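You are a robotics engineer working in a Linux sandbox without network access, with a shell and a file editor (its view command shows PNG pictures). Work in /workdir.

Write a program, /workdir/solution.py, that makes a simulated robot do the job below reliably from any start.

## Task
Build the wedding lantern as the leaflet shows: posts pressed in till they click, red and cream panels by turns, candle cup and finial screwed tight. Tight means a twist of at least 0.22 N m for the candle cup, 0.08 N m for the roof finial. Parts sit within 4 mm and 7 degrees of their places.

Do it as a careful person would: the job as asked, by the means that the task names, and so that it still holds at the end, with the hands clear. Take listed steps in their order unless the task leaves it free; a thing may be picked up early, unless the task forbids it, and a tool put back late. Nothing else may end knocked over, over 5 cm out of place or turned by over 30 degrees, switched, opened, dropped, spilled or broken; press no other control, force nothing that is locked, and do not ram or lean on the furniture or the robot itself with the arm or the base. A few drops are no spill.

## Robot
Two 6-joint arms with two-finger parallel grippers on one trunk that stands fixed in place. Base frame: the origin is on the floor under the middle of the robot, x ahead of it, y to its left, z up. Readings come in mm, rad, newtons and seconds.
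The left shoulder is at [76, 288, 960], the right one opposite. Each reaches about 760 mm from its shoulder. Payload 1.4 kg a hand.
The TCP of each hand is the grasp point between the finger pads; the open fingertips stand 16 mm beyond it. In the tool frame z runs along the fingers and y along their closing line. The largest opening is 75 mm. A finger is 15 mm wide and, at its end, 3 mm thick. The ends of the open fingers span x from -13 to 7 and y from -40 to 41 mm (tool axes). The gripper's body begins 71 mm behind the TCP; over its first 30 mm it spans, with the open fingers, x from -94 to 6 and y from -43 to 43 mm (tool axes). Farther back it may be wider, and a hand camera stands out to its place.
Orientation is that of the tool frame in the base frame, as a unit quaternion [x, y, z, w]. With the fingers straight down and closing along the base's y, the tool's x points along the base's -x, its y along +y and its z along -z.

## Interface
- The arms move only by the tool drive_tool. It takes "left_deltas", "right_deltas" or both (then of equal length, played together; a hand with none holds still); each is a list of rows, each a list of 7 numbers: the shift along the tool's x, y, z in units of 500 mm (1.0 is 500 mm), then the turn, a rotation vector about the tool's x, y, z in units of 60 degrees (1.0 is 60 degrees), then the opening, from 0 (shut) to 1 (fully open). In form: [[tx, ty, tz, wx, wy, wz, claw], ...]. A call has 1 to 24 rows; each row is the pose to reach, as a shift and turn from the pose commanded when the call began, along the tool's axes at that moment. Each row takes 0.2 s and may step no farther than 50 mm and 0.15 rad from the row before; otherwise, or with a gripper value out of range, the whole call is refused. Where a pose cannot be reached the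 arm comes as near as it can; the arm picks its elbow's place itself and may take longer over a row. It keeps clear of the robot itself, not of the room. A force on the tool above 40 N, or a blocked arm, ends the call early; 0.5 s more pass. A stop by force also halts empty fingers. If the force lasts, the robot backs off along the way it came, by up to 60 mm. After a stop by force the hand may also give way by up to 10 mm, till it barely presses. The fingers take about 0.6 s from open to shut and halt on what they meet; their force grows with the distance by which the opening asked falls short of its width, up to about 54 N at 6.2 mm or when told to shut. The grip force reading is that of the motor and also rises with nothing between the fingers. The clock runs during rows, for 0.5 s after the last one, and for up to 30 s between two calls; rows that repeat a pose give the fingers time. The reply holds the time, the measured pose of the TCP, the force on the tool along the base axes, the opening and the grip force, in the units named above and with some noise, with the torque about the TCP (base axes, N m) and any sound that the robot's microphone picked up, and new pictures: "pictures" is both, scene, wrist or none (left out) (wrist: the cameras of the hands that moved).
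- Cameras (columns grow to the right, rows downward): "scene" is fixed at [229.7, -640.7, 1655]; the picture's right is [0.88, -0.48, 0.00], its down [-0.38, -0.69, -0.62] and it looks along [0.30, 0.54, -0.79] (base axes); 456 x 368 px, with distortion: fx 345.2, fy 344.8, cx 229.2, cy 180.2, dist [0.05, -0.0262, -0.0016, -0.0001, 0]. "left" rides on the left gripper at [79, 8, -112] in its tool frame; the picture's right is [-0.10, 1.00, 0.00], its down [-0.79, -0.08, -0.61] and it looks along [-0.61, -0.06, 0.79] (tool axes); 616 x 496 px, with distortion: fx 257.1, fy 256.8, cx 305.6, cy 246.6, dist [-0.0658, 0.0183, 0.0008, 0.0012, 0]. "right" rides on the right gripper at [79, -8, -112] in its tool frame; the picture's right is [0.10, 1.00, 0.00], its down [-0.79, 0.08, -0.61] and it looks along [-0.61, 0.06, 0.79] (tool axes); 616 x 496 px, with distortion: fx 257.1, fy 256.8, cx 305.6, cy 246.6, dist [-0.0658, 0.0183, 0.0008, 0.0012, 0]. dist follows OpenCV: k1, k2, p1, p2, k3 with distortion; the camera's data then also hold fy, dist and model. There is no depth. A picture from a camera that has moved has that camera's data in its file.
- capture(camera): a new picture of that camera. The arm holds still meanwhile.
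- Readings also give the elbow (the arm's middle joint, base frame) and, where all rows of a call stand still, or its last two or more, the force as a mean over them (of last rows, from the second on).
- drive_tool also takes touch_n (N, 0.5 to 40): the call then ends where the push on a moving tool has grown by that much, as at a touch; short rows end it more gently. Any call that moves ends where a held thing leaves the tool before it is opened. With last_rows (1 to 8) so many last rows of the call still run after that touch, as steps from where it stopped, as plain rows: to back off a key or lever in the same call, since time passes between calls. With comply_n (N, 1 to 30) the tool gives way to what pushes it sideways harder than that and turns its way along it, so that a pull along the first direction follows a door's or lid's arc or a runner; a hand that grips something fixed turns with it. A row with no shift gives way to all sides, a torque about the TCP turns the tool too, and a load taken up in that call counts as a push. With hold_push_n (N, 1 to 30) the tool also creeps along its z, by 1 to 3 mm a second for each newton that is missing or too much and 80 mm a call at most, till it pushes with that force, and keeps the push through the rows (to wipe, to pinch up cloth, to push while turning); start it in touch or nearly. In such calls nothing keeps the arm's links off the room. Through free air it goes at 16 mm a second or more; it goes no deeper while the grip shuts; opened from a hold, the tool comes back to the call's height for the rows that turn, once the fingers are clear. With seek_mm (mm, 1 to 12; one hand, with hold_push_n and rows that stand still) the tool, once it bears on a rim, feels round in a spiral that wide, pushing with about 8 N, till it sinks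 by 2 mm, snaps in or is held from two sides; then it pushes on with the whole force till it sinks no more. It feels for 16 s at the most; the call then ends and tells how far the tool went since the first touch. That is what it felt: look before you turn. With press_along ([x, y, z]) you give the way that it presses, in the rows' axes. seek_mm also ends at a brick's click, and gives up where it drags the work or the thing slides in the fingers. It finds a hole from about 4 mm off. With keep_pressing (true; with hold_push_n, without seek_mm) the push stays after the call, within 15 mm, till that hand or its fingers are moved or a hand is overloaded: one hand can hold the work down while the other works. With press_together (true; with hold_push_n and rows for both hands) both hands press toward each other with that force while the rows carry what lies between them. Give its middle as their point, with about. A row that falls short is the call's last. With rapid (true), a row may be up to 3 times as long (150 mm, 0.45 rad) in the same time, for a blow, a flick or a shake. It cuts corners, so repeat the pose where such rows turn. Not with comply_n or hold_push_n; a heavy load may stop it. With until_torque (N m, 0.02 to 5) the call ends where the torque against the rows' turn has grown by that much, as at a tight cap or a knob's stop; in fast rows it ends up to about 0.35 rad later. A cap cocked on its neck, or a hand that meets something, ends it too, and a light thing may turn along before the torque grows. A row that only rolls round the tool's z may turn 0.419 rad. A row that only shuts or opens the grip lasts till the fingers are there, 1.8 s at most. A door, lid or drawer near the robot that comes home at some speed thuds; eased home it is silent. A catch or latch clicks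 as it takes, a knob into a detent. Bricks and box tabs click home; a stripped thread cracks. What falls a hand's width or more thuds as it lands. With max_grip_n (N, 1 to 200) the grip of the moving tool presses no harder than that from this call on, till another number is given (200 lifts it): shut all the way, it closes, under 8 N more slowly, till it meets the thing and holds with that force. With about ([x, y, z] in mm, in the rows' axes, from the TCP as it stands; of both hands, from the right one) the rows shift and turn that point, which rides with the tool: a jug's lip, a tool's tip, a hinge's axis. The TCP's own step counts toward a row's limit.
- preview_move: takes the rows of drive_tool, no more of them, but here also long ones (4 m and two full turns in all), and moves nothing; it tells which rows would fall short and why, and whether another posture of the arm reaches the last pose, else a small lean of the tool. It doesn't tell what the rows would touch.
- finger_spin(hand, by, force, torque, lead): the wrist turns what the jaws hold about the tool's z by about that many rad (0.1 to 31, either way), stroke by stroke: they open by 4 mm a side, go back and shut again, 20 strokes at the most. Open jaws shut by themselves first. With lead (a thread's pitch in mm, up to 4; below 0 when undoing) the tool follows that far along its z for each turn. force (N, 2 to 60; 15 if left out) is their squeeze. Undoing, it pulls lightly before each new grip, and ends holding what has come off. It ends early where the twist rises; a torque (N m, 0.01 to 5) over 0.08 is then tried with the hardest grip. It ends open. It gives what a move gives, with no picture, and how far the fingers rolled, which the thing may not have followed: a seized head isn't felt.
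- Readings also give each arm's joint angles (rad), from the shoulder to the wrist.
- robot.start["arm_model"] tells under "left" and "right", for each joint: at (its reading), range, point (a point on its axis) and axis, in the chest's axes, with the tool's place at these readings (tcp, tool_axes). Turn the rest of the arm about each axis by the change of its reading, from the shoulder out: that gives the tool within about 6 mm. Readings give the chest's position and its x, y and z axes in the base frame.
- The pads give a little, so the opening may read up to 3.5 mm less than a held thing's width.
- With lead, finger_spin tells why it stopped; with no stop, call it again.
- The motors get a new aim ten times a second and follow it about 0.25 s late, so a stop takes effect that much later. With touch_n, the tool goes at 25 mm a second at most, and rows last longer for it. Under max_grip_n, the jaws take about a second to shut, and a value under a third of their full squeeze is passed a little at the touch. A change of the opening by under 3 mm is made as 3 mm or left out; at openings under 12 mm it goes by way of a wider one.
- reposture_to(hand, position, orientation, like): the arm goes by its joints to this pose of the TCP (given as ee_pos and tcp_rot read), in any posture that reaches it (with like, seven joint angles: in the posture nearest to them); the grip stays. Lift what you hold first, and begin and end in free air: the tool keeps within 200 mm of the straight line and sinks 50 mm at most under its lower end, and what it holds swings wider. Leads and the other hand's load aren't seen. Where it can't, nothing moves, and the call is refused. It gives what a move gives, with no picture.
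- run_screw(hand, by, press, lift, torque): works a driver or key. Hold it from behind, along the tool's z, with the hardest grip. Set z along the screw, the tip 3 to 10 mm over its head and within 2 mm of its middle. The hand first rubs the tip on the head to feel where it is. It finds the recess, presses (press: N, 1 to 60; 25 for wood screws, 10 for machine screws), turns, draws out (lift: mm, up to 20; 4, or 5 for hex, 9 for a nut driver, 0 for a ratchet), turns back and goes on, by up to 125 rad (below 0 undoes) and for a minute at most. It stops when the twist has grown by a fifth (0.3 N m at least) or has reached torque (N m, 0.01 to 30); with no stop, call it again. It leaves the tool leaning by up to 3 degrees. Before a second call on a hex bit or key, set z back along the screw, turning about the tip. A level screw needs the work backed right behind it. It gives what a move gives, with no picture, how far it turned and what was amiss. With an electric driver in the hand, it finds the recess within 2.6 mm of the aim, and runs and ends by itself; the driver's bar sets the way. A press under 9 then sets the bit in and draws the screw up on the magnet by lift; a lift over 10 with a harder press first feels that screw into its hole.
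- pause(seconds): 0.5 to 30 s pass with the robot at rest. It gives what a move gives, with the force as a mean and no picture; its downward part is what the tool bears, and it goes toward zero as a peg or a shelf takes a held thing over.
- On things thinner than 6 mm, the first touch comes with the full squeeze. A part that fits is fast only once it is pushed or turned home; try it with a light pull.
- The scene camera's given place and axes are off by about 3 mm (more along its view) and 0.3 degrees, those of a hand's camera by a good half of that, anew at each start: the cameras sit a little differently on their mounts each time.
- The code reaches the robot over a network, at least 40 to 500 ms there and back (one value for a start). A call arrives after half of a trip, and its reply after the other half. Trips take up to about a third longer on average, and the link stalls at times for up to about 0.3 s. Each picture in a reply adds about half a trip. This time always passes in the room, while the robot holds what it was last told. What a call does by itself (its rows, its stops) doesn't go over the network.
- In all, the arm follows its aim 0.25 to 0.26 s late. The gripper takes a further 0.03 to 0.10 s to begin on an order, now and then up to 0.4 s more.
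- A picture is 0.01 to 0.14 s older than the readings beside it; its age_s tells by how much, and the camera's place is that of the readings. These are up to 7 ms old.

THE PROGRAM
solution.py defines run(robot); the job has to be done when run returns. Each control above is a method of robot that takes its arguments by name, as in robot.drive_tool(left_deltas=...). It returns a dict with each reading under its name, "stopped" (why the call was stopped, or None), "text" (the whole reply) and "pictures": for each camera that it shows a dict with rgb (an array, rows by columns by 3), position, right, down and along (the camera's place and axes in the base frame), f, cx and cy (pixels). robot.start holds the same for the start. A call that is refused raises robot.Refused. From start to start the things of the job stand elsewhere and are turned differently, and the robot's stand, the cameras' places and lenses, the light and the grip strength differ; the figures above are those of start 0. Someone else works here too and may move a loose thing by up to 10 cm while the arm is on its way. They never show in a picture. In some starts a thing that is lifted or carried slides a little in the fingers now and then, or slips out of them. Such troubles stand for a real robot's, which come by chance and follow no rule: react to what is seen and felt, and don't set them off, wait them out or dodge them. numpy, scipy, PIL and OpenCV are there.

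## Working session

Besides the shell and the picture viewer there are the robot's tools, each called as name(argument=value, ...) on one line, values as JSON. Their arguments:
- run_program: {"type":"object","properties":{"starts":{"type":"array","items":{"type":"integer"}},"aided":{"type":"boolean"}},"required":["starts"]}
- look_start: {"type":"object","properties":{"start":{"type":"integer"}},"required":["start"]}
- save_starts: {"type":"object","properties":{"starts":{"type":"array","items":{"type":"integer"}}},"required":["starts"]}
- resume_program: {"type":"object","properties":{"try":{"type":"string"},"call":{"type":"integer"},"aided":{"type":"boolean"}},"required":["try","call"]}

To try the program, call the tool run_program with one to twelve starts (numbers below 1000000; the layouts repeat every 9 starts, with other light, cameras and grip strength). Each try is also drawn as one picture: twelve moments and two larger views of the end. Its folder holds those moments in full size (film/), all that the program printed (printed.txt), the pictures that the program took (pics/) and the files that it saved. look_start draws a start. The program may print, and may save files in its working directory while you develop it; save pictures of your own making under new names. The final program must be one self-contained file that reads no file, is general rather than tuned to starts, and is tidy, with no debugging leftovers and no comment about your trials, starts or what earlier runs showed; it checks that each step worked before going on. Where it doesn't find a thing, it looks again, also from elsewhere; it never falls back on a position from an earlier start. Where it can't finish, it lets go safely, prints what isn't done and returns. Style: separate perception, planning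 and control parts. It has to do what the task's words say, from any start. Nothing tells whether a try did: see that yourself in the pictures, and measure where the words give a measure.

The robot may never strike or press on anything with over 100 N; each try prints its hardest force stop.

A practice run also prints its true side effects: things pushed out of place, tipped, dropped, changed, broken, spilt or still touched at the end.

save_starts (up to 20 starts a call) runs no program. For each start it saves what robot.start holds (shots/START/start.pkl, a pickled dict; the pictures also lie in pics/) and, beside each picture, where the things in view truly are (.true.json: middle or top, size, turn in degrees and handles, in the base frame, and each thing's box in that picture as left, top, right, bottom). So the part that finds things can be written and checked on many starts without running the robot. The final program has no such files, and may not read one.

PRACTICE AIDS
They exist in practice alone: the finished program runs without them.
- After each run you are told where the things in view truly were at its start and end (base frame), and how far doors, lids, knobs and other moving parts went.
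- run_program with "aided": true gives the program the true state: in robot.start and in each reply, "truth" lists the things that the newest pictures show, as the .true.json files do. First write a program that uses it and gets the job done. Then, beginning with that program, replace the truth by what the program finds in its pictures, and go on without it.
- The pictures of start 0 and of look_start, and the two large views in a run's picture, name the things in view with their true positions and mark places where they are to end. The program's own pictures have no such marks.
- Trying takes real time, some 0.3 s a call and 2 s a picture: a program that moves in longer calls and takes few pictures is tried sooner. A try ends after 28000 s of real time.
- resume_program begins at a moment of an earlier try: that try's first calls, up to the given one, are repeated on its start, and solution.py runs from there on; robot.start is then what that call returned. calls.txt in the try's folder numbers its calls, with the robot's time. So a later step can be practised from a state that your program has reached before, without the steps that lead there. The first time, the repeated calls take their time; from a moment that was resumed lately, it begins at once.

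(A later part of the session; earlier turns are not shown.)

```bash
cd /workdir; cat src/f_control.py src/g_job.py
```

```text
# ======================================================================================
# Control
# ======================================================================================

class Halted(Stuck):
    """The robot ended a move early."""


class Hand:
    """Moves one arm to true poses."""

    def __init__(self, robot, world, side):
        self.robot, self.world, self.side, self.arm = robot, world, side, world.arms[side]
        self.aim = self.arm.reading         # the pose last commanded, in the readings' terms
        self.trim = np.eye(4)               # how far the command has to lie beyond the wanted reading
        self.aim_is_sure = False
        self.opening = self.arm.width
        self.reply, self.said = robot.start, ""

    def call(self, control, **arguments):
        self.reply = control(**arguments)
        self.said += self.reply["text"]
        self.world.read(self.reply)
        return self.reply

    def drive(self, aims, **options):
        """Plays commanded poses as rows."""
        rows = []
        for aim in aims:
            last = rows[-1] if rows else self.aim
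            step = inverse(last) @ aim
            count = int(max(np.linalg.norm(step[:3, 3]) / 45, np.linalg.norm(turn_vector(step)) / 0.14)) + 1
            rows += [between(last, aim, (index + 1) / count) for index in range(count)]
        for first in range(0, len(rows), 24):
            steps = [inverse(self.aim) @ row for row in rows[first:first + 24]]
            deltas = [[*map(float, step[:3, 3] / 500), *map(float, turn_vector(step) / (60 * DEG)),
                       float(np.clip(self.opening / FULL_OPENING, 0, 1))] for step in steps]
            self.call(self.robot.drive_tool, **{f"{self.side}_deltas": deltas}, **options)
            self.aim = rows[first:first + 24][-1]
            if self.reply["stopped"] or "out of reach" in self.reply["text"]:
                self.aim, self.trim, self.aim_is_sure = self.arm.reading, np.eye(4), False
                raise Halted(self.reply["stopped"] or "the arm fell short")

    def regain_aim(self):
        """Commands the present pose outright, since rows only add to a command that a stop has changed."""
        if not self.aim_is_sure:
            self.aim, self.trim, self.aim_is_sure = self.arm.reading, np.eye(4), True
            self.call(self.robot.reposture_to, hand=self.side, position=self.aim[:3, 3].tolist(),
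                      orientation=Rotation.from_matrix(self.aim[:3, :3]).as_quat().tolist(),
                      like=list(self.reply[f"{self.side}_joint angles"]))

    def reading_for(self, target):
        angles = self.arm.angles_for(target)
        if joint_margin(angles) < -0.02:
            raise Stuck("a place is out of reach")
        return tool_pose(self.side, angles)

    def slide(self, target, step=12.0, **options):
        """Goes straight to a true pose."""
        goal = self.reading_for(target) @ self.trim
        way = inverse(self.aim) @ goal
        count = int(max(np.linalg.norm(way[:3, 3]), 250 * np.linalg.norm(turn_vector(way))) / step) + 1
        self.drive([between(self.aim, goal, (index + 1) / count) for index in range(count)], **options)

    def travel(self, target, step=30.0, opening=None):
        """Goes to a true pose round all that is in the way; the fingers change their opening in free air."""
        self.regain_aim()
        room = Room(self.world, self.side)
        if opening is not None and abs(opening - self.opening) > 3:
            widths = np.linspace(self.opening, opening, 4)
            if any(room.clearance(self.arm.angles, width) < 6 for width in widths):
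                for angles in room.via_points([self.arm.pose]):
                    if all(room.clearance(angles, width) > 10 for width in widths):
                        self.follow(room.route(angles, self.arm.width), step)
                        break
            self.set_opening(opening)
        self.follow(room.route(self.arm.angles_for(target), self.arm.width), step)
        self.learn_lag()

    def follow(self, way, step):
        """Plays a list of joint angles, easing in and out of each leg."""
        self.trim, aims = np.eye(4), []
        for start, end in zip(way, way[1:]):
            leg = inverse(tool_pose(self.side, start)) @ tool_pose(self.side, end)
            length = max(np.linalg.norm(leg[:3, 3]), 250 * np.linalg.norm(turn_vector(leg)))
            shares = np.linspace(0, np.pi, int(1.4 * length / step) + 3)[1:]
            aims += [tool_pose(self.side, start + (end - start) * (1 - np.cos(share)) / 2) for share in shares]
        self.drive(aims)

    def leant(self, target, point):
        """The target, leant a little about a point on the tool if that spares the first joint a move."""
        wrist, pivot = apply(target, -TCP_FROM_WRIST), apply(target, point)
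        across = turn(Z * bearing(self.side, wrist)) @ Y
        lever = wrist - pivot
        angle = (apply(self.arm.pose, -TCP_FROM_WRIST) - wrist) @ across / np.linalg.norm(np.cross(lever, across))
        if abs(angle) > 0.9 * DEG:
            return target
        return level(*pivot) @ pose(turn(unit(np.cross(lever, across)) * angle)) @ level(*-pivot) @ target

    def learn_lag(self):
        """Averages how far the tool rests off its command; it hunts round that place."""
        self.trim = between(self.trim, inverse(self.arm.reading) @ self.aim, 0.3)

    def miss(self, target, point):
        """How far the command would have to move a point on the tool to reach a true pose; height counts less."""
        aim = self.reading_for(target) @ self.trim
        turned = np.linalg.norm(turn_vector(inverse(aim) @ self.aim))
        return max(np.linalg.norm((apply(aim, point) - apply(self.aim, point)) * [1, 1, 0.3]), turned / DEG * 0.7)

    def settle(self, target, point=np.zeros(3)):
        """Makes a small, exact move in free air."""
        self.slide(self.leant(target, point), 4)
        self.learn_lag()

    def press(self, target, force, point):
        """Goes to a true pose while it pushes down at a point of the room with a growing force, and lets up."""
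        start, end = self.aim, self.reading_for(target) @ self.trim
        shares = np.linspace(0, 1, int(force / 4) + 3)
        loads = [pushing(self.side, between(start, end, share), -Z * force * share, point) for share in shares]
        try:
            self.drive(loads[1:] + loads[-1:] * 2)
            print("     pressed", self.force())
            self.drive([pushing(self.side, end, -Z * force * share, point) for share in shares[-2::-1]])
        except Halted:
            self.drive([end])

    def twist(self):
        """The torque about the upright with which the hand turns something clockwise."""
        lag = turn_vector(self.arm.reading @ inverse(self.aim))[2]
        return (0.8 * STIFFNESS[5] * lag + self.reply[f"{self.side}_moment"][2]) / 2

    def set_opening(self, opening, force=200):
        self.opening = opening
        self.drive([self.aim], max_grip_n=force)
        return self.arm.width

    def force(self):
        return np.array(self.reply[f"{self.side}_wrist_force"])

    def view(self, camera=None):
        """A new picture of this hand's camera or of the scene, with the arm at rest."""
        self.drive([self.aim], pictures="scene" if camera else "wrist")
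        return View(self.world, camera or self.side, self.reply["pictures"][camera or self.side])

    def look(self, *first):
        """Which things a new picture shows where they are believed to be."""
        return observe(self.view(), first)


# ======================================================================================
# The job
# ======================================================================================

class Builder:
    def __init__(self, robot):
        self.robot, self.world = robot, World(robot.start)
        self.hands = {side: Hand(robot, self.world, side) for side in SIDES}
        self.table = self.site = None

    # Finding things

    def rest_pose(self, side):
        heading = -MIRROR[side] * 10 * DEG
        return hand_pose(SHOULDER[side] + turn(Z * heading) @ [300, 0, 40], heading, 10 * DEG)

    def survey(self):
        world = self.world
        large, small = world.loose[:5], world.loose[5:]
        view = View(world, "scene", self.robot.start["pictures"]["scene"])
        for thing in large:
            detect(view, thing)
        for (side, azimuth, out, up, pitch) in (("left", -25, 400, 1000, 15), ("right", 25, 400, 1000, 15), ("right", 30, 470, 940, 25), ("left", -35, 470, 940, 25)):
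            hand = self.hands[side]
            self.make_way(hand)
            place = SHOULDER[side] * [1, 1, 0] + turn(Z * azimuth * DEG) @ [out, 0, up]
            hand.travel(hand_pose(place, azimuth * DEG, pitch * DEG))
            view = hand.view()
            observe(view)
            for thing in world.loose:
                if not thing.found:
                    detect(view, thing)
            if side == "right" and all(thing.found for thing in world.loose):
                break
        self.table = Table(View(world, "scene", self.robot.start["pictures"]["scene"]))
        self.site = plan_site(world, self.table)

    # Moving things

    def make_way(self, hand):
        other = self.hands[SIDES[hand.side == "left"]]
        if np.linalg.norm(other.arm.place - self.rest_pose(other.side)[:3, 3]) > 40:
            other.travel(self.rest_pose(other.side))

    def reach_for(self, hand, thing, grip, how):
        """Brings the open fingers round a thing."""
        self.make_way(hand)
        hand.travel(shifted(thing.pose @ grip, Z * 30), opening=how.opening)
        thing.loosen(spread(0, 0.5 * bool(thing.shape.period), 1.0, 0))
        if not hand.look(thing)[thing]:
            raise Stuck(f"the {thing.name} is gone")
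        hand.learn_lag()
        hand.slide(shifted(thing.pose @ grip, Z * 3), 8)
        hand.look(thing)
        hand.learn_lag()
        hand.settle(thing.pose @ grip)

    def pick(self, thing, how, goal, sides=SIDES):
        side, grip = plan_transfer(self.world, thing, how, goal, sides)
        if side is None:
            raise Stuck(f"no grip reaches the {thing.name}")
        hand = self.hands[side]
        self.reach_for(hand, thing, grip, how)
        hand.set_opening(0, how.squeeze)
        self.take_hold(hand, thing, grip)
        hand.slide(shifted(hand.arm.pose, Z * how.lift), 6)
        return hand

    def take_hold(self, hand, thing, grip):
        """Lets the thing ride on the hand, centred between the pads."""
        thing.attach(hand.arm)
        thing.loosen(np.array([1.0 * DEG, 1.0 * DEG, 1.0 * DEG, 0.5, 1.5, 0.3]), grip)
        tool = inverse(thing.mean @ grip)
        link = (adjoint(inverse(grip)) @ thing.twist_against(hand.arm))[[0, 2, 4]]
        self.world.belief.measure(link, np.r_[turn_vector(tool), tool[:3, 3]][[0, 2, 4]], np.array([0.3 * DEG, 0.5 * DEG, 0.3]))

    def allow_for_slip(self, thing, size=1.0):
        thing.loosen(size * np.array([0.1 * DEG, 1.0 * DEG, 0.1 * DEG, 0.5, 0.05, 0.5]), inverse(thing.mean) @ level(*PAD))

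    def tool_for(self, thing, goal):
        """The tool pose that brings the held thing to a pose, or to one just like it, nearest to now."""
        yaw = yaw_of(inverse(goal) @ thing.pose)
        yaw -= wrap(yaw, thing.shape.period) if thing.shape.period else 0
        return goal @ level(yaw=yaw) @ inverse(thing.mean)

    def tool_over(self, hand, thing, how, seat):
        """The best tool pose for holding a thing well over its seat."""
        rise = how.depth + 12
        tools = [goal @ inverse(thing.mean) for goal in alike(thing.shape, seat)]
        tool = Room(self.world, hand.side, [thing]).best_pose(tools, how.opening, rise, how.mouth(seat))[1]
        if tool is None:
            raise Stuck(f"the place of the {thing.name} is out of reach")
        return shifted(tool, Z * rise + seat[:3, 0] * how.outside)

    def carry(self, hand, thing, how, seat):
        """Brings the held thing over its seat, and sees on the way how it now lies in the fingers."""
        tool = self.tool_over(hand, thing, how, seat)
        if thing.shape.thin.any():
            end = thing.shape.cloud[thing.shape.cloud[:, 2] < 15]
            margins = np.vstack([apply(thing.mean, end[::4] + ring(8, 0, 4)[index]) for index in range(4)])
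            tool = Room(self.world, hand.side).plain_view(tool, margins)
        hand.travel(tool, 22)
        view = hand.view()
        follow_slip(view, thing)
        self.allow_for_slip(thing)
        if not observe(view, [thing])[thing]:
            raise Stuck(f"the {thing.name} doesn't show in the fingers")
        hand.travel(self.tool_over(hand, thing, how, seat), 15)

    def line_up(self, hand, thing, base, target, slack):
        """Holds a thing at a pose in the base's frame, by picture after picture."""
        for _ in range(9):
            self.allow_for_slip(thing, 0.05 if thing.shape.thin.any() else 0.5)
            hand.look(base, thing)
            hand.learn_lag()
            tool, tip = self.tool_for(thing, base.pose @ target), thing.mean[:3, 3]
            miss = hand.miss(hand.leant(tool, tip), tip)
            print("     miss %.2f" % miss, rel(inverse(base.pose @ target) @ thing.pose), "slack %.2f" % (hand.arm.mean[25] / DEG))
            if miss < slack:
                break
            hand.settle(tool, tip)

    def offset_in_contact(self, hand, thing, base, seat):
        """The pose of a held thing against its seat while it may bear on something."""
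        with self.world.belief.on_trial():
            hand.arm.allow_for_contact()
            self.allow_for_slip(thing, 1.5)
            hand.look(base, thing)
            offset = inverse(base.pose @ seat) @ thing.pose
        print("     offset", rel(offset), hand.force())
        return offset

    def tool_at(self, hand, thing, goal):
        return hand.leant(self.tool_for(thing, goal), thing.mean[:3, 3])

    def insert(self, hand, thing, how, base, seat):
        """Lets a held thing into its seat, and tells its pose against the seat."""
        hover, aside = seat @ level(z=how.depth + 4), seat[:3, 0] * how.outside + Z * 3
        if how.outside:
            self.line_up(hand, thing, base, shifted(hover, aside), 1.2)
            hand.settle(self.tool_for(thing, base.pose @ hover), thing.mean[:3, 3])
        self.line_up(hand, thing, base, hover, how.slack)
        for allowed in sorted({max(how.depth - 2.5, how.rest), how.rest}, reverse=True):
            hand.slide(self.tool_at(hand, thing, base.pose @ seat @ level(z=allowed - 4)), 2.5)
            offset = self.offset_in_contact(hand, thing, base, seat)
            if offset[2, 3] > allowed:
                hand.slide(self.tool_for(thing, base.pose @ hover @ level(z=3)), 3)
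                hand.slide(self.tool_for(thing, base.pose @ shifted(hover, aside + Z * 4)), 4)
                raise Stuck(f"the {thing.name} doesn't go in")
        return offset

    def click_in(self, hand, thing, base, seat):
        for force in (8, 15, 21, 25):
            hand.press(self.tool_at(hand, thing, base.pose @ seat), force, thing.place)
            if "snap" in hand.said:
                break
        return self.offset_in_contact(hand, thing, base, seat)

    def release(self, hand, thing, how, base, where):
        thing.put(base, where, spread(0.7, 1.0 * bool(thing.shape.period), 0.7, 0.7))
        hand.set_opening(how.opening)
        hand.slide(shifted(hand.arm.pose, Z * 25), 8)
        hand.look(base, thing)

    def install(self, thing, how, base, seat, sides=SIDES):
        hand = self.pick(thing, how, base.pose @ seat, sides)
        for attempt in range(4):
            try:
                self.carry(hand, thing, how, base.pose @ seat)
                hand.said = ""
                offset = self.insert(hand, thing, how, base, seat)
                break
            except Stuck as trouble:
                print("   !!", trouble)
        else:
            raise Stuck("no luck")
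        if how is POST:
            offset = self.click_in(hand, thing, base, seat)
        self.release(hand, thing, how, base, seat @ level(0, 0, offset[2, 3], yaw_of(offset)))
        print("     placed", rel(inverse(seat) @ thing.mean))

    def set_aside(self, thing, how, side):
        for spot in plan_spots(self.world, self.table, thing, side, self.site):
            if plan_transfer(self.world, thing, how, level(*spot))[0]:
                break
        hand = self.pick(thing, how, level(*spot))
        self.carry(hand, thing, how, level(*spot))
        self.allow_for_slip(thing)
        hand.look(thing)
        hand.settle(self.tool_for(thing, level(*spot) @ level(z=6)), thing.mean[:3, 3])
        hand.slide(self.tool_for(thing, level(*spot) @ level(z=-3)), 3)
        thing.put(None, level(*thing.place[:2], TABLE_Z, yaw_of(thing.pose)), spread(0.1, 2, 2, 0.2))
        hand.set_opening(how.opening)
        hand.slide(shifted(hand.arm.pose, Z * 35), 8)
        hand.look(thing)

    def draw_near(self):
        """Slides the lantern by its cup to its site."""
        world = self.world
        goal = level(*self.site, yaw_of(world.deck.pose) + wrap(corner_yaw(self.site) - yaw_of(world.deck.pose), np.pi / 3))
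        move = goal @ inverse(level(*world.foot.place, yaw_of(world.deck.pose)))
        side, grip = plan_transfer(world, world.cup, CUP, move @ world.cup.pose, ["right"])
        hand = self.hands[side]
        self.reach_for(hand, world.cup, grip, CUP)
        hand.set_opening(0)
        start, in_hand = hand.arm.pose, inverse(hand.arm.pose) @ world.foot.pose
        way = unit(self.site - world.foot.place)
        count = int(math.dist(self.site, world.foot.place) / 6) + 2
        readings = [hand.reading_for(between(start, move @ start, share)) for share in np.linspace(0, 1, count)]
        for index in range(0, count, 4):
            hand.drive([pushing(side, reading, 6 * way + 6 * Z, reading[:3, 3]) for reading in readings[index:index + 4]])
            print("   drag", (hand.arm.reading - readings[min(index + 3, count - 1)])[:3, 3], hand.force(), (hand.arm.angles - joint_angles(side, readings[min(index + 3, count - 1)])) / DEG)
            hand.view()
        hand.drive([between(hand.aim, readings[-1], share) for share in (0.5, 1)])
        end = hand.arm.pose @ in_hand
        world.foot.put(None, level(*end[:2, 3], TABLE_Z, yaw_of(end)), spread(0.1, 3, 5, 0.3))
        hand.set_opening(CUP.opening)
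        hand.trim = np.eye(4)
        hand.slide(shifted(hand.arm.pose, Z * 30), 8)
        hand.look(world.deck)
```

```bash
cd /workdir; cat dev/harness.py dev/x.py dev/build.py dev/ed.py dev/show.py
```

```text
# ---------------------------------------------------------------- development harness
import pickle, time, os, glob, traceback, re as _re
np.set_printoptions(precision=1, suppress=True, linewidth=200)
import builtins
_LOG = open('log.txt', 'w')
def print(*a): builtins.print(*a, file=_LOG, flush=True)
class Rec:
    def __init__(s, robot): s.r = robot; s.start = robot.start; s.Refused = robot.Refused; s.n = 0; s.calls = []; s.truth = {}; s.verbose = False
    def __getattr__(s, k):
        f = getattr(s.r, k)
        def g(**a):
            r = f(**a); s.n += 1; s.last = r
            s.calls.append((k, a, {x: y for x, y in r.items() if x != 'pictures'}))
            extra = [l for l in r['text'].split('\n') if not _re.match(r'(time_s|left_|right_|chest|left joints|right joints|stops so far|stopped in row)', l)]
            if (extra and k != 'capture') or r['stopped']: print('   #%d' % s.n, k, r['stopped'], extra)
            return r
        return g
LOOKS = []
def snapshot(w):
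    fr = w.belief.frames
    return dict(P=w.belief.covariance.astype(np.float64).copy(), means=w.belief.means(), parents=[fr.index(f.parent) if f.parent else None for f in fr],
                found=[t.found for t in w.things], arms={k: (a.reading, a.angles, a.width) for k, a in w.arms.items()})
def restore(w, s):
    fr = w.belief.frames
    if len(s['P']) != len(w.belief.covariance):
        keep = np.concatenate([f.slots[:len(m)] if m.ndim == 1 else f.slots for f, m in zip(fr, s['means'])]); w.belief.covariance[np.ix_(keep, keep)] = s['P']
        w.belief.restore([np.r_[m, f.mean[len(m):]] if m.ndim == 1 else m for f, m in zip(fr, s['means'])])
    else: w.belief.covariance = s['P'].copy(); w.belief.restore(s['means'])
    for f, p in zip(fr, s['parents']): f.parent = None if p is None else fr[p]
    for t, f in zip(w.things, s['found']): t.found = f
    for k, a in w.arms.items(): a.reading, a.angles, a.width = s['arms'][k]; a.motor = a.angles[0]; a.cached = None, None
def rel(T): return '[%.1f %.1f %.1f | %.1f %.1f %.1f]' % (*T[:3, 3], *(turn_vector(T) / DEG))
_observe, _view = observe, Hand.view
def _v(self, camera=None):
    v = _view(self, camera); name = v.name; r = REC.last; v.n = REC.n
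    LOOKS.append(dict(n=REC.n, name=name, pic=r['pictures'][name], snap=snapshot(self.world), truth=r.get('truth'))); return v
Hand.view = _v
def observe(view, first=()):
    t0 = time.process_time(); before = {t: inverse(view.camera.pose) @ t.pose for t in first}
    seen = _observe(view, first); o = ''
    for t in first:
        ol = Outline(view, t)
        if len(ol): ol.search(2)
        d = (inverse(view.camera.pose) @ t.pose - before[t])[:3, 3]
        o += ' %s %s n%d a%.2f d%s' % (t.name, seen.get(t), len(ol), ol.agreement() if len(ol) else 0, view.camera.pose[:3, :3] @ d)
    print('  look #%d %s%s seen %d missed %s %.1fs' % (getattr(view, 'n', 0), view.name, o, sum(x is True for x in seen.values()), [t.name for t, x in seen.items() if x is False], time.process_time() - t0))
    if LOOKS and LOOKS[-1]['n'] == getattr(view, 'n', 0): LOOKS[-1]['first'] = [t.name for t in first]; LOOKS[-1]['after'] = view.world.belief.means()
    return seen
def checkpoint(b, name):
    print('== checkpoint', name, 'call', REC.n, 't', b.hands['left'].reply['time_s'], b.hands['right'].reply['time_s'])
    pickle.dump(dict(snap=snapshot(b.world), hands={k: (h.aim, h.trim, h.opening) for k, h in b.hands.items()}, n=REC.n, extra={k: (v.__dict__ if k == 'table' and v else v) for k, v in b.__dict__.items() if k not in ('robot', 'world', 'hands', 'eyes')}, start=START), open('cp_%s.pkl' % name, 'wb'))
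def begin(robot, resume=None):
    global REC, START
    REC = Rec(robot); START = robot.start; LOOKS.clear()
    if resume:
        c = pickle.load(open(glob.glob('/workdir/runs/%03d_*/cp_%s.pkl' % resume)[0], 'rb')); START = REC.start = c['start']; REC.n = c['n']; REC.last = robot.start
    b = Builder(REC)
    if resume:
        restore(b.world, c['snap']); b.__dict__.update(c['extra'])
        if b.table: d = b.table; b.table = Table.__new__(Table); b.table.__dict__.update(d)
        for k, h in b.hands.items(): h.aim, h.trim, h.opening = c['hands'][k]; h.reply = robot.start
    return b
def finish():
    for l in LOOKS: l['snap']['P'] = l['snap']['P'].astype(np.float32)
    pickle.dump(dict(start=START, looks=LOOKS, calls=REC.calls), open('log.pkl', 'wb'))
def run(robot):
    try: script(robot)
    except Exception: print(traceback.format_exc()); builtins.print(traceback.format_exc()[-600:])
    finish()
def tr(h, *names): return [(t['name'], t['centre'], t['yaw'], t['tilt']) for t in h.reply.get('truth', []) if any(n in t['name'] for n in names)]
def script(robot):
    b = begin(robot, (19, 'post5')); w = b.world; h = b.hands['right']; l = b.hands['left']; h.aim_is_sure = True
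    for k, slot in enumerate((0, 2, 4, 1, 3, 5)):
        print('PANEL', k, slot); b.install(w.panels[k], PANEL, w.deck, slot_pose(slot), ['right']); print([t for t in tr(h, 'panel') if t[1][1] > -200])
        checkpoint(b, 'panel%d' % k)
import glob,sys,os
def source(): return ''.join(open(f).read() for f in sorted(glob.glob('/workdir/src/*.py'))).rstrip()+'\n'
if __name__=='__main__':
    s=source(); open('/workdir/dev/sol.py','w').write(s)
    if len(sys.argv)>1:
        if sys.argv[1]!='final': s+=''.join('\n\n'+open('/workdir/dev/'+f+'.py').read() for f in sys.argv[1:])
        open('/workdir/solution.py','w').write(s)
class F:
    def __init__(s,k):
        import glob; s.p=glob.glob(f'/workdir/src/{k}*.py')[0]; s.s=open(s.p).read()
    def rep(s,a,b):
        assert s.s.count(a)==1,(s.s.count(a),a); s.s=s.s.replace(a,b); return s
    def cut(s,a,b,new):
        assert s.s.count(a)==1,(s.s.count(a),a); i=s.s.index(a); j=s.s.index(b,i+len(a)) if b else len(s.s); s.s=s.s[:i]+new+s.s[j:]; return s
    def __enter__(s): return s
    def __exit__(s,e,*a):
        if e is None: open(s.p,'w').write(s.s)
from util import *
import argparse
a=argparse.ArgumentParser(); a.add_argument('run',type=int); a.add_argument('n',nargs='+',type=int); a.add_argument('-c',type=int,default=2); a.add_argument('-s',type=float,default=1.25); a.add_argument('-k',type=int,nargs=4); a.add_argument('-r',action='store_true'); a.add_argument('-p',action='store_true'); a.add_argument('-z'); a.add_argument('-w',type=int,default=100); a.add_argument('-g',type=float,default=.8)
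a=a.parse_args(); L=load(a.run); ims=[]
for n in a.n:
    v=at(L,n,a.r)
    if a.r: print(n,{t.name:s for t,s in v.seen.items() if s is not None})
    if a.p: Outline.__len__=lambda s:0
    im=overlay(v,scale=a.s,gamma=a.g); k=a.k
    if a.z:
        nm,_,z=a.z.partition('@'); t=[t for t in v.world.things if t.name.startswith(nm)][0]; c=v.pixels(apply(t.pose,t.shape.middle if not z else Z*float(z)))
        if v.name!='scene': c=np.array([615,495])-c
        k=np.maximum([c[0]-a.w,c[1]-a.w,c[0]+a.w,c[1]+a.w],0)
    if k is not None: x0,y0,x1,y1=(np.array(k)*a.s).astype(int); im=im[y0:y1,x0:x1].copy()
    ims.append(label(im,n))
grid(ims,a.c)
```

```bash
cd /workdir; cat dev/util.py dev/t.py; ls runs/020_start0 shots | head -80; tail -60 runs/020_start0/log.txt
```

```text
from sol import *
import sol,pickle,json,time
np.set_printoptions(precision=2, suppress=True, linewidth=200)
def shot(i):
    s=pickle.load(open(f'/workdir/shots/{i}/start.pkl','rb')); tr={}
    for c in('scene','left','right'):
        for t in json.load(open(f'/workdir/shots/{i}/pics/000_{c}.true.json'))['things']: tr[(t['name'],tuple(t['centre']))]=t
    return s,list(tr.values())
NAMES={'lantern deck':'deck','lantern roof':'roof','lantern crown':'crown','candle cup':'cup','battery candle':'candle'}
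def truth_poses(tr):
    o={NAMES[t['name']]:level(*t['centre'][:2],740,t['yaw']*DEG) for t in tr if t['name'] in NAMES}
    P=[t for t in tr if t['name']=='wedding panel']
    if len(P)==3: o['rack']=level(*np.mean([t['centre'][:2] for t in P],0),740,P[0]['yaw']*DEG)@level(81,27)
    return o
def overlay(v,things=None,scale=2,crop=None,gamma=.8):
    im=(255*(np.clip(v.rgb[...,::-1],0,255)/255.)**gamma).astype(np.uint8); im=cv2.resize(im,None,fx=scale,fy=scale,interpolation=cv2.INTER_CUBIC); al=[]
    for t in things or v.world.known():
        o=Outline(v,t)
        if not len(o): continue
        o.search(2); ok=((np.abs(o.misses())<.8)&(o.strengths>3.5)).any(1); al.append(o.pixels)
        for p,k in zip(o.pixels,ok): cv2.circle(im,tuple(np.round(((p+.5)*scale-.5)*16).astype(int).tolist()),14,(0,255,0) if k else (255,0,255),-1,cv2.LINE_AA,4)
    if crop is not None and al:
        al=np.vstack(al); a=np.maximum((al.min(0)-crop)*scale,0).astype(int); b=((al.max(0)+crop)*scale).astype(int); im=im[a[1]:b[1],a[0]:b[0]]
    return im if v.name=='scene' else im[::-1,::-1].copy()
def grid(ims,cols=3,out='a'):
    h=max(i.shape[0] for i in ims); w=max(i.shape[1] for i in ims)
    ims=[np.pad(i,((0,h-i.shape[0]),(0,w-i.shape[1]),(0,0))) for i in ims]
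    while len(ims)%cols: ims.append(np.zeros_like(ims[0]))
    cv2.imwrite(f'/workdir/view/{out}.png',np.vstack([np.hstack(ims[i:i+cols]) for i in range(0,len(ims),cols)]))
FOOT=[(599,-68),(618,-72),(567,-82),(572,-97),(569,-97),(606,-150),(603,-55),(585,-45),(583,10)]
FIN=[(506,-158),(492,-100),(423,-119),(506,-190),(440,-129),(483,-169),(550,-177),(438,-85),(560,-101)]
def layout(i):
    s,tr=shot(i); w=World(s); tp=truth_poses(tr); tp['foot']=level(*FOOT[i%9],740); tp['finial']=level(*FIN[i%9],740)
    for n,T in tp.items(): getattr(w,n).put(None,T,np.zeros(6))
    for t in w.things: t.found=True
    for a in w.arms.values(): a.mean[:6]=np.array([0,-1.5,.5,3.4,0,0])*DEG; a.mean[18]=13
    return w
def hp(side,T):
    y=T[:3,1]; h=np.arctan2(-y[0],y[1]); return 'h%+.0f p%.0f'%(wrap(h-bearing(side,T[:3,3]))/DEG, np.arctan2(T[:3,2]@[np.cos(h),np.sin(h),0],-T[2,2])/DEG)
import glob
_h=open('/workdir/dev/harness.py').read(); exec(_h[_h.index('def snapshot'):_h.index('_observe, _view')])
def load(run):
    d=glob.glob('/workdir/runs/%03d_*'%run) if isinstance(run,int) else [run]
    L=pickle.load(open(d[0]+'/log.pkl','rb')); L['w']=World(L['start']); L['by']={l['n']:l for l in L['looks']}; L['dir']=d[0]; return L
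def at(L,n,redo=True):
    l=L['by'][n]; w=L['w']; restore(w,l['snap']); w.belief.covariance=w.belief.covariance.astype(float); v=View(w,l['name'],l['pic'])
    v.first=[t for nm in l.get('first',[]) for t in w.things if t.name==nm]
    if redo: v.seen=observe(v,v.first)
    elif 'after' in l: w.belief.restore([np.r_[m, f.mean[len(m):]] if m.ndim == 1 else m for f, m in zip(w.belief.frames, l['after'])])
    return v
def label(im,s): cv2.putText(im,str(s),(3,14),0,.5,(0,255,255),1); return im
def rect(v,T,w,z0,z1,s=8,step=5,g=.6):
    e=apply(inverse(T),v.camera.place); d=unit(np.r_[-e[:2],0]); e=np.cross(d,Z)
    a=np.arange(-w,w,1/s); z=np.arange(z1,z0,-1/s); P=apply(T,a[None,:,None]*e+z[:,None,None]*Z)
    im=cv2.remap(v.rgb,v.pixels(P).astype(np.float32),None,cv2.INTER_CUBIC)[...,::-1]; im=(255*(np.clip(im,0,255)/255.)**g).astype(np.uint8).copy()
    for k in range(int(np.ceil(z0/step)*step),int(z1),step):
        y=int((z1-k)*s); cv2.line(im,(0,y),(10,y),(0,255,255)); cv2.putText(im,str(k),(12,y+4),0,.35,(0,0,255))
    for k in range(-int(w/step)*step,int(w),step):
        x=int((k+w)*s); cv2.line(im,(x,im.shape[0]-10),(x,im.shape[0]),(0,255,255)); cv2.line(im,(x,0),(x,8),(0,255,255))
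    return im
from util import *
import sys
for run in map(int,sys.argv[1:]):
  L=load(run); rows=[]
  for l in L['looks']:
    if 'after' not in l: continue
    n=l['n']; v=at(L,n,False); w=v.world; old={t:inverse(v.camera.pose)@t.pose for t in w.known()}
    def agree():
        a=b=0
        for t in w.known():
            o=Outline(v,t)
            if len(o)>9 and (v.name=='scene' or v.scale(t.place)>.55): o.search(2); a+=o.agreement()*len(o); b+=len(o)
        return a/max(b,1)
    a0=agree(); t0=time.time(); v=at(L,n,True); dt=time.time()-t0; a1=agree()
    d=max([np.linalg.norm((inverse(v.camera.pose)@t.pose-old[t])[:3,3]) for t in v.first]+[0]); rows.append((a0,a1,dt))
    if abs(a1-a0)>.06 or d>1.5: print(run,n,'%.2f -> %.2f'%(a0,a1),'d %.1f'%d,[t.name for t,s in v.seen.items() if s is False])
  print(run,len(rows),np.mean(rows,0))
runs/020_start0:
calls.txt
cp_panel0.pkl
cp_panel1.pkl
cp_panel2.pkl
cp_panel3.pkl
cp_panel4.pkl
cp_panel5.pkl
film
film.png
log.pkl
log.txt
pics
printed.txt
solution.py

shots:
0
1
10
11
12
13
14
15
16
17
2
3
4
5
6
7
8
9
  look #623 right deck True n66 a0.85 d[-1.4  2.  -0.4] cream panel 1 True n22 a0.77 d[-2.1  2.3 -0.3] seen 13 missed ['red panel 3', 'red panel 1'] 0.4s
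     placed [0.6 0.3 5.2 | -1.5 -1.4 -179.4]
[('wedding panel', [534.0, -35.0, 833.0], -125.0, 0), ('blossom panel', [483.0, -29.0, 845.0], -63.0, 3), ('wedding panel', [454.0, -71.0, 833.0], -5.0, 0), ('wedding panel', [525.0, -122.0, 833.0], -65.0, 0)]
== checkpoint panel3 call 623 t 712.8 894.9
PANEL 4 3
  look #625 right cream panel 2 True n50 a0.92 d[-0.9 -3.4 -0.1] seen 5 missed [] 0.2s
  look #627 right cream panel 2 True n50 a0.92 d[ 0.1 -0.7 -0.6] seen 5 missed [] 0.2s
  look #633 right cream panel 2 True n48 a0.96 d[ 0.4 -0.4  0.2] seen 13 missed ['cream panel 1'] 0.4s
  look #635 right deck True n46 a0.98 d[-0.6  0.1 -0.5] cream panel 2 True n48 a0.88 d[-0.  0.  0.] seen 13 missed ['cream panel 1'] 0.4s
     miss 1.89 [-0.6 0.8 6.0 | 0.3 0.3 0.1] slack -0.24
  look #637 right deck True n46 a0.89 d[ 0.1 -0.1 -0.3] cream panel 2 True n48 a0.90 d[0. 0. 0.] seen 13 missed ['cream panel 1'] 0.4s
     miss 0.21 [0.0 0.4 0.5 | 0.2 0.1 0.1] slack -0.25
  look #639 right deck True n58 a0.84 d[-0.4  0.2 -0.1] cream panel 2 None n11 a0.91 d[-0. -0.  0.] seen 9 missed ['red panel 2', 'cream panel 1'] 0.4s
     miss 1.76 [0.2 1.3 -0.0 | -0.2 0.2 -0.2] slack -0.25
  look #641 right deck True n58 a0.93 d[0.1 0.2 0. ] cream panel 2 None n11 a0.91 d[-0.  0.  0.] seen 9 missed ['red panel 2', 'cream panel 1'] 0.4s
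     miss 0.58 [-0.2 -0.3 0.1 | -0.5 0.3 -0.2] slack -0.17
  look #643 right deck True n58 a0.86 d[ 0.  0. -0.] cream panel 2 None n11 a0.91 d[-0.  0.  0.] seen 9 missed ['red panel 2', 'cream panel 1'] 0.3s
     miss 0.19 [-0.2 -0.3 0.1 | -0.5 0.3 -0.2] slack -0.17
  look #645 right deck True n57 a0.91 d[-0.9 -0.1 -1.3] cream panel 2 None n9 a0.89 d[-0.  0.  0.] seen 9 missed ['red panel 2', 'cream panel 1'] 0.4s
     offset [0.5 -0.7 11.5 | -0.5 0.3 -0.1] [ 3.1  0.8 10.6]
   !! the cream panel 2 doesn't go in
  look #649 right cream panel 2 True n48 a0.92 d[-0.1  0.   0. ] seen 13 missed ['cream panel 1'] 0.4s
  look #651 right deck True n46 a0.96 d[-0.1 -1.  -0.9] cream panel 2 True n48 a0.88 d[-0.  0.  0.] seen 13 missed ['cream panel 1'] 0.4s
     miss 2.19 [-1.6 0.9 5.9 | 0.3 0.2 0.2] slack -0.21
  look #653 right deck True n46 a0.93 d[ 0.  -0.5  0.1] cream panel 2 True n48 a0.85 d[ 0. -0.  0.] seen 13 missed ['cream panel 1'] 0.4s
     miss 0.77 [-0.1 -0.8 0.3 | 0.1 0.0 -0.1] slack -0.12
  look #655 right deck True n57 a0.91 d[-1.1  2.  -0.3] cream panel 2 None n11 a0.91 d[-0.  0.  0.] seen 9 missed ['red panel 2', 'cream panel 1'] 0.3s
     miss 1.55 [0.3 0.9 0.1 | 0.0 0.1 0.0] slack -0.26
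  look #657 right deck True n57 a0.91 d[-0.2  0.3 -0.2] cream panel 2 None n10 a0.80 d[-0.  0.  0.] seen 9 missed ['red panel 2', 'cream panel 1'] 0.3s
     miss 0.65 [-0.2 -0.8 0.4 | -0.3 0.2 0.1] slack -0.15
  look #659 right deck True n57 a0.93 d[ 0.1 -0.3  0. ] cream panel 2 None n10 a0.80 d[-0.  0.  0.] seen 9 missed ['red panel 2', 'cream panel 1'] 0.3s
     miss 0.43 [-0.3 -0.6 -0.2 | -0.3 0.2 0.1] slack -0.15
  look #661 right deck True n56 a0.91 d[-0.2  0.3  0.1] cream panel 2 None n7 a0.71 d[ 0. -0. -0.] seen 10 missed ['red panel 2', 'cream panel 1'] 0.4s
     offset [0.3 0.4 6.3 | -0.2 -0.1 -0.2] [0.3 0.2 1.4]
  look #663 right deck True n56 a0.89 d[-0.   0.   0.2] cream panel 2 None n2 a0.00 d[-0.  0.  0.] seen 10 missed ['red panel 2', 'cream panel 1'] 0.4s
     offset [0.5 0.5 1.4 | -0.1 -0.0 -0.1] [1.2 0.6 0.3]
  look #666 right deck True n58 a0.88 d[-0.2  0.2  0.4] cream panel 2 True n20 a1.00 d[-0.8  0.2 -0.3] seen 12 missed ['red panel 2', 'cream panel 1'] 0.4s
     placed [0.4 -0.6 0.7 | 1.0 0.3 -0.5]
[('wedding panel', [534.0, -35.0, 833.0], -125.0, 0), ('blossom panel', [483.0, -29.0, 845.0], -63.0, 3), ('wedding panel', [454.0, -71.0, 833.0], -5.0, 0), ('blossom panel', [475.0, -117.0, 833.0], -125.0, 0), ('wedding panel', [525.0, -122.0, 833.0], -65.0, 0)]
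== checkpoint panel4 call 666 t 712.8 955.0
PANEL 5 5
  look #669 right cream panel 3 True n50 a0.90 d[ 1.5 -2.1  1.3] seen 2 missed [] 0.2s
  look #671 right cream panel 3 True n50 a0.82 d[-0.2 -0.1 -0.5] seen 2 missed [] 0.2s
  look #677 right cream panel 3 True n50 a0.96 d[0.3 1.  0.2] seen 11 missed ['red panel 3', 'red panel 2'] 0.3s
  look #679 right deck True n18 a0.50 d[ 2.7 -1.7 -0.1] cream panel 3 True n50 a0.90 d[ 0.  -0.1  0. ] seen 5 missed ['post 5', 'red panel 3', 'post 6', 'post 1', 'red panel 2', 'red panel 1', 'post 2', 'cream panel 1'] 0.4s
     miss 2.76 [-1.1 1.0 5.3 | -0.0 -0.3 0.5] slack 0.25
  look #681 right deck True n20 a0.85 d[ 0.6 -0.5  0.1] cream panel 3 True n50 a0.92 d[ 0. -0.  0.] seen 8 missed ['red panel 3', 'post 6', 'red panel 2', 'post 4', 'post 2', 'cream panel 1'] 0.4s
     miss 0.99 [-1.4 -0.1 0.5 | -0.3 0.1 -0.1] slack 0.20
  look #683 right deck True n25 a0.92 d[-4.9  1.5  0.1] cream panel 3 True n28 a0.93 d[-0. -0.  0.] seen 12 missed ['red panel 3'] 0.4s
     miss 5.56 [4.9 -1.2 -1.5 | -0.1 -0.4 -0.7] slack -0.24
  look #685 right deck True n22 a0.95 d[ 0.5 -0.6 -0.2] cream panel 3 None n7 a1.00 d[ 0. -0.  0.] seen 9 missed ['red panel 3'] 0.3s
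     miss 0.25 [-0.4 -0.9 -0.6 | -0.1 0.1 0.0] slack -0.22
  look #687 right deck True n28 a0.89 d[-0.1 -0.4 -0.2] cream panel 3 None n1 a1.00 d[ 0. -0.  0.] seen 10 missed ['red panel 3'] 0.3s
     offset [-0.4 1.2 5.2 | 0.3 0.1 0.1] [3.6 0.7 0.5]
  look #689 right deck True n30 a0.93 d[-0.5 -0.4 -0.7] cream panel 3 None n0 a0.00 d[ 0. -0.  0.] seen 10 missed ['red panel 3'] 0.3s
     offset [-0.2 1.3 3.5 | 0.3 0.1 0.1] [-2.2 -1.   0.3]
  look #692 right deck True n14 a1.00 d[-0.  -0.1 -0.6] cream panel 3 True n19 a0.68 d[ 0.8 -0.3 -1.1] seen 10 missed ['red panel 3', 'red panel 2', 'red panel 1'] 0.4s
     placed [0.8 -0.1 3.0 | 0.1 1.5 -0.4]
[('wedding panel', [534.0, -35.0, 833.0], -125.0, 0), ('blossom panel', [483.0, -29.0, 845.0], -63.0, 3), ('wedding panel', [454.0, -71.0, 833.0], -5.0, 0), ('blossom panel', [475.0, -117.0, 833.0], -125.0, 0), ('wedding panel', [525.0, -122.0, 833.0], -65.0, 0), ('blossom panel', [554.0, -81.0, 833.0], -5.0, 0)]
== checkpoint panel5 call 692 t 712.8 996.3
```

View /workdir/start0/pics/000_scene.png

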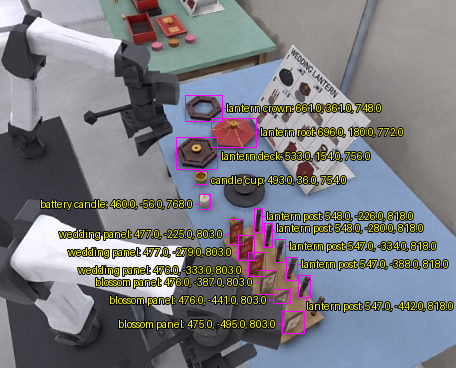

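View /workdir/runs/020_start0/film.png

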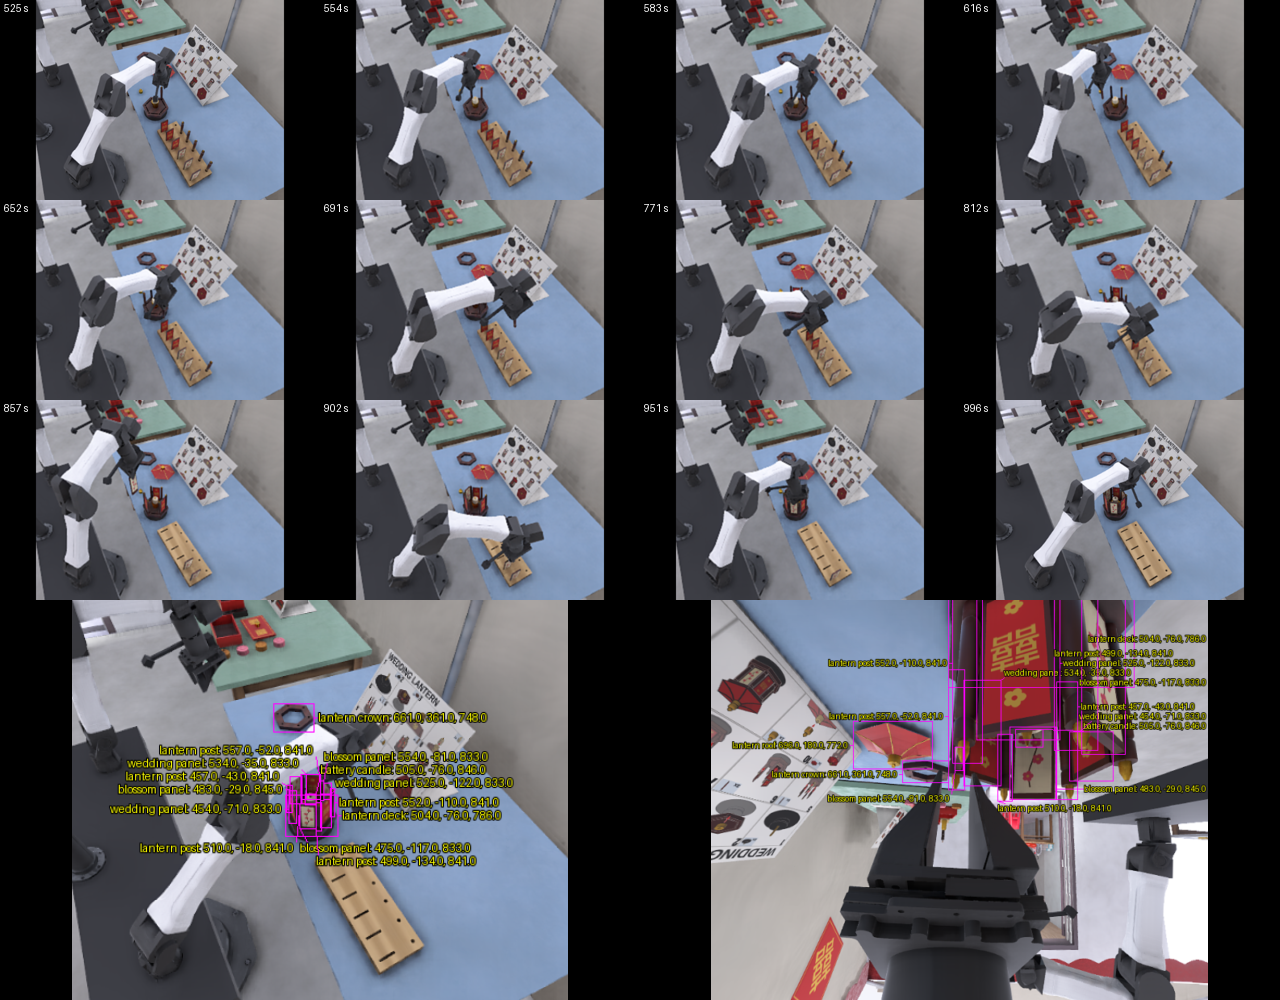

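```bash
cd /workdir; cat runs/020_start0/printed.txt | tail -20; ls runs/020_start0/film; tail -5 runs/020_start0/calls.txt
```

```text
00_525s.png
01_554s.png
02_583s.png
03_616s.png
04_652s.png
05_691s.png
06_771s.png
07_812s.png
08_857s.png
09_902s.png
10_951s.png
11_996s.png
688 992.0 s drive_tool
689 992.8 s drive_tool
690 994.1 s drive_tool
691 995.5 s drive_tool
692 996.3 s drive_tool
```

```bash
cd /workdir; for r in 009 011; do echo "--- $r"; awk '/^def tr\(/{f=1} f' runs/${r}_start0/solution.py | head -70; done; grep -v "look #" runs/011_start0/printed.txt | head -60
```

```text
--- 009
--- 011
def tr(h, *names): return [(t['name'], t['centre'], t['yaw']) for t in h.reply.get('truth', []) if any(n in t['name'] for n in names)]
def script(robot):
    b = begin(robot, (10, 'near')); w = b.world; h = b.hands['right']
    cs = lambda: w.deck.pose @ level(0, 0, HUB_TOP)
    B = bearing('right', w.deck.place); up = .3
    def tl(a, dz=0): return grip_pose(w.cup.place * [1, 1, 0] + Z * (cs()[2, 3] + up + 21 + dz), B + a * DEG, 30 * DEG)
    for a in range(36, -45, -4):
        h.slide(tl(a)); lag = turn_vector(h.arm.reading @ inverse(h.aim)) / DEG
        print(a, 'M', h.reply['right_moment'], 'F', h.force(), 'lag', lag, 'q', (h.arm.angles - joint_angles('right', h.aim)) / DEG)
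        if lag[2] > 2.7: break
    h.set_opening(52); h.trim = np.eye(4); h.slide(tl(0)); h.look(w.deck, w.cup); h.settle(tl(0)); h.look(w.deck, w.cup); h.settle(tl(0)); h.set_opening(0); print(tr(h, 'deck'))
    K = np.array([200, 200, 200, 10, 10, 10.]); r0 = h.arm.reading; q0 = h.arm.angles
    for f in (0, 5, 10, 15, 20, 25, 10, 0, -5, -8, 0):
        aim, tq = loaded(h, r0, -Z * f, r0[:3, 3], K)
        h.drive([between(h.aim, aim, s) for s in (.33, .66, 1, 1, 1)])
        print(f, 'tq', tq, 'F', h.force(), 'M', h.reply['right_moment'], 'lag', np.round((joint_angles('right', h.aim) - h.arm.angles) / DEG, 2).tolist(), 'moved', np.round((h.arm.angles - q0) / DEG, 2).tolist(), (h.arm.reading - r0)[:3, 3])
        if f in (15, 25, -8): h.look(w.deck, w.cup); print(tr(h, 'deck'))
    h.set_opening(52); h.look(w.deck, w.cup); print(tr(h, 'deck'))
    checkpoint(b, 'tight')
36 M [0.0, 0.35, 0.3] F [10.4  3.4  1. ] lag [-0.2 -0.2  1.2] q [ 0.1 -0.3  0.6 -0.2 -0.3 -1.1]
32 M [0.06, 0.49, 0.39] F [11.4  3.3 -0.3] lag [-0.2 -0.2  1.8] q [ 0.1 -0.2  0.5  0.1 -0.6 -1.6]
28 M [-0.15, 0.14, 0.43] F [8.6 1.8 0.9] lag [-0.2 -0.1  2.4] q [-0.  -0.1  0.4  0.3 -1.  -2.3]
24 M [-0.16, 0.03, 0.49] F [4.7 0.4 0.3] lag [-0.4  0.   3.3] q [-0.   0.   0.3  0.5 -1.4 -3.1]
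[('lantern deck', [600.0, -67.0, 786.0], -93.0)]
0 tq [0. 0. 0. 0. 0. 0.] F [3.5 2.1 1.5] M [-0.06, -0.05, 0.03] lag [-0.03, 0.25, -0.54, 0.53, 0.04, -0.05] moved [0.03, -0.25, 0.54, -0.53, -0.04, 0.05] [-0.1  0.5  0.1]
5 tq [ 0.   2.8  1.7  0.5 -0.   0. ] F [1.8 0.  7.7] M [0.2, -0.08, 0.1] lag [0.04, 0.5, 0.66, 2.51, 0.25, 0.18] moved [-0.04, 0.31, -0.17, 0.2, -0.25, -0.17] [-0.7 -0.1 -2.4]
10 tq [ 0.   5.7  3.4  0.9 -0.   0. ] F [ 1.8  0.  15.3] M [0.09, -0.05, 0.12] lag [0.03, 1.35, 0.55, 5.3, 0.36, 0.23] moved [-0.03, 0.27, 0.43, 0.12, -0.36, -0.22] [-3.  -0.7 -5.4]
15 tq [ 0.   8.5  5.2  1.4 -0.   0. ] F [ 1.3  1.  21.4] M [-0.06, -0.03, 0.13] lag [0.02, 2.04, 0.51, 8.08, 0.38, 0.3] moved [-0.02, 0.39, 0.97, 0.05, -0.38, -0.3] [-5.4 -1.6 -9.7]
[('lantern deck', [600.0, -67.0, 786.0], -93.0)]
20 tq [ 0.  11.3  6.9  1.9 -0.   0. ] F [ 4.   1.  26.8] M [-0.04, 0.02, 0.11] lag [-0.08, 2.39, 0.73, 10.88, 0.28, 0.45] moved [0.08, 0.85, 1.24, -0.05, -0.29, -0.44] [ -7.4  -1.9 -15.6]
25 tq [ 0.  14.1  8.6  2.4 -0.   0. ] F [ 3.8  1.4 32.6] M [-0.01, -0.17, 0.06] lag [0.07, 3.2, 0.43, 14.18, 0.54, 0.64] moved [-0.07, 0.85, 2.03, -0.63, -0.55, -0.63] [ -8.4  -3.3 -19.3]
[('lantern deck', [600.0, -67.0, 786.0], -93.0)]
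10 tq [ 0.   5.7  3.4  0.9 -0.   0. ] F [-3.4 -1.9 12.8] M [0.18, -0.14, 0.21] lag [-0.05, 1.17, 0.86, 5.04, 0.39, 0.74] moved [0.05, 0.45, 0.12, 0.37, -0.4, -0.74] [-3.2 -0.2 -5.8]
0 tq [0. 0. 0. 0. 0. 0.] F [3.6 1.7 0.9] M [-0.14, -0.01, 0.13] lag [-0.02, 0.22, -0.54, 0.47, 0.31, 0.76] moved [0.02, -0.22, 0.54, -0.47, -0.31, -0.76] [-0.4  0.4 -0.3]
-5 tq [ 0.  -2.8 -1.7 -0.5  0.  -0. ] F [ 5.6  2.1 -5.9] M [-0.05, -0.04, 0.09] lag [0.03, -0.16, -1.46, -1.67, 0.24, 0.86] moved [-0.03, -0.65, 0.97, -1.04, -0.24, -0.86] [1.  0.1 2.3]
-8 tq [ 0.  -4.5 -2.8 -0.8  0.  -0. ] F [ -6.6  -2.3 -14.5] M [0.1, -0.24, 0.06] lag [0.05, -0.96, -0.75, -4.23, 0.26, 0.72] moved [-0.05, -0.33, -0.04, -0.1, -0.25, -0.73] [1.3 0.2 3.7]
[('lantern deck', [600.0, -67.0, 786.0], -93.0)]
0 tq [0. 0. 0. 0. 0. 0.] F [5.5 2.6 2.5] M [-0.04, -0.03, 0.07] lag [-0.02, 0.31, -0.78, 0.72, 0.29, 0.76] moved [0.02, -0.31, 0.78, -0.72, -0.29, -0.76] [-0.3  0.4 -0.4]
[('lantern deck', [600.0, -67.0, 786.0], -93.0)]
== checkpoint tight call 258 t 0.0 357.4
```

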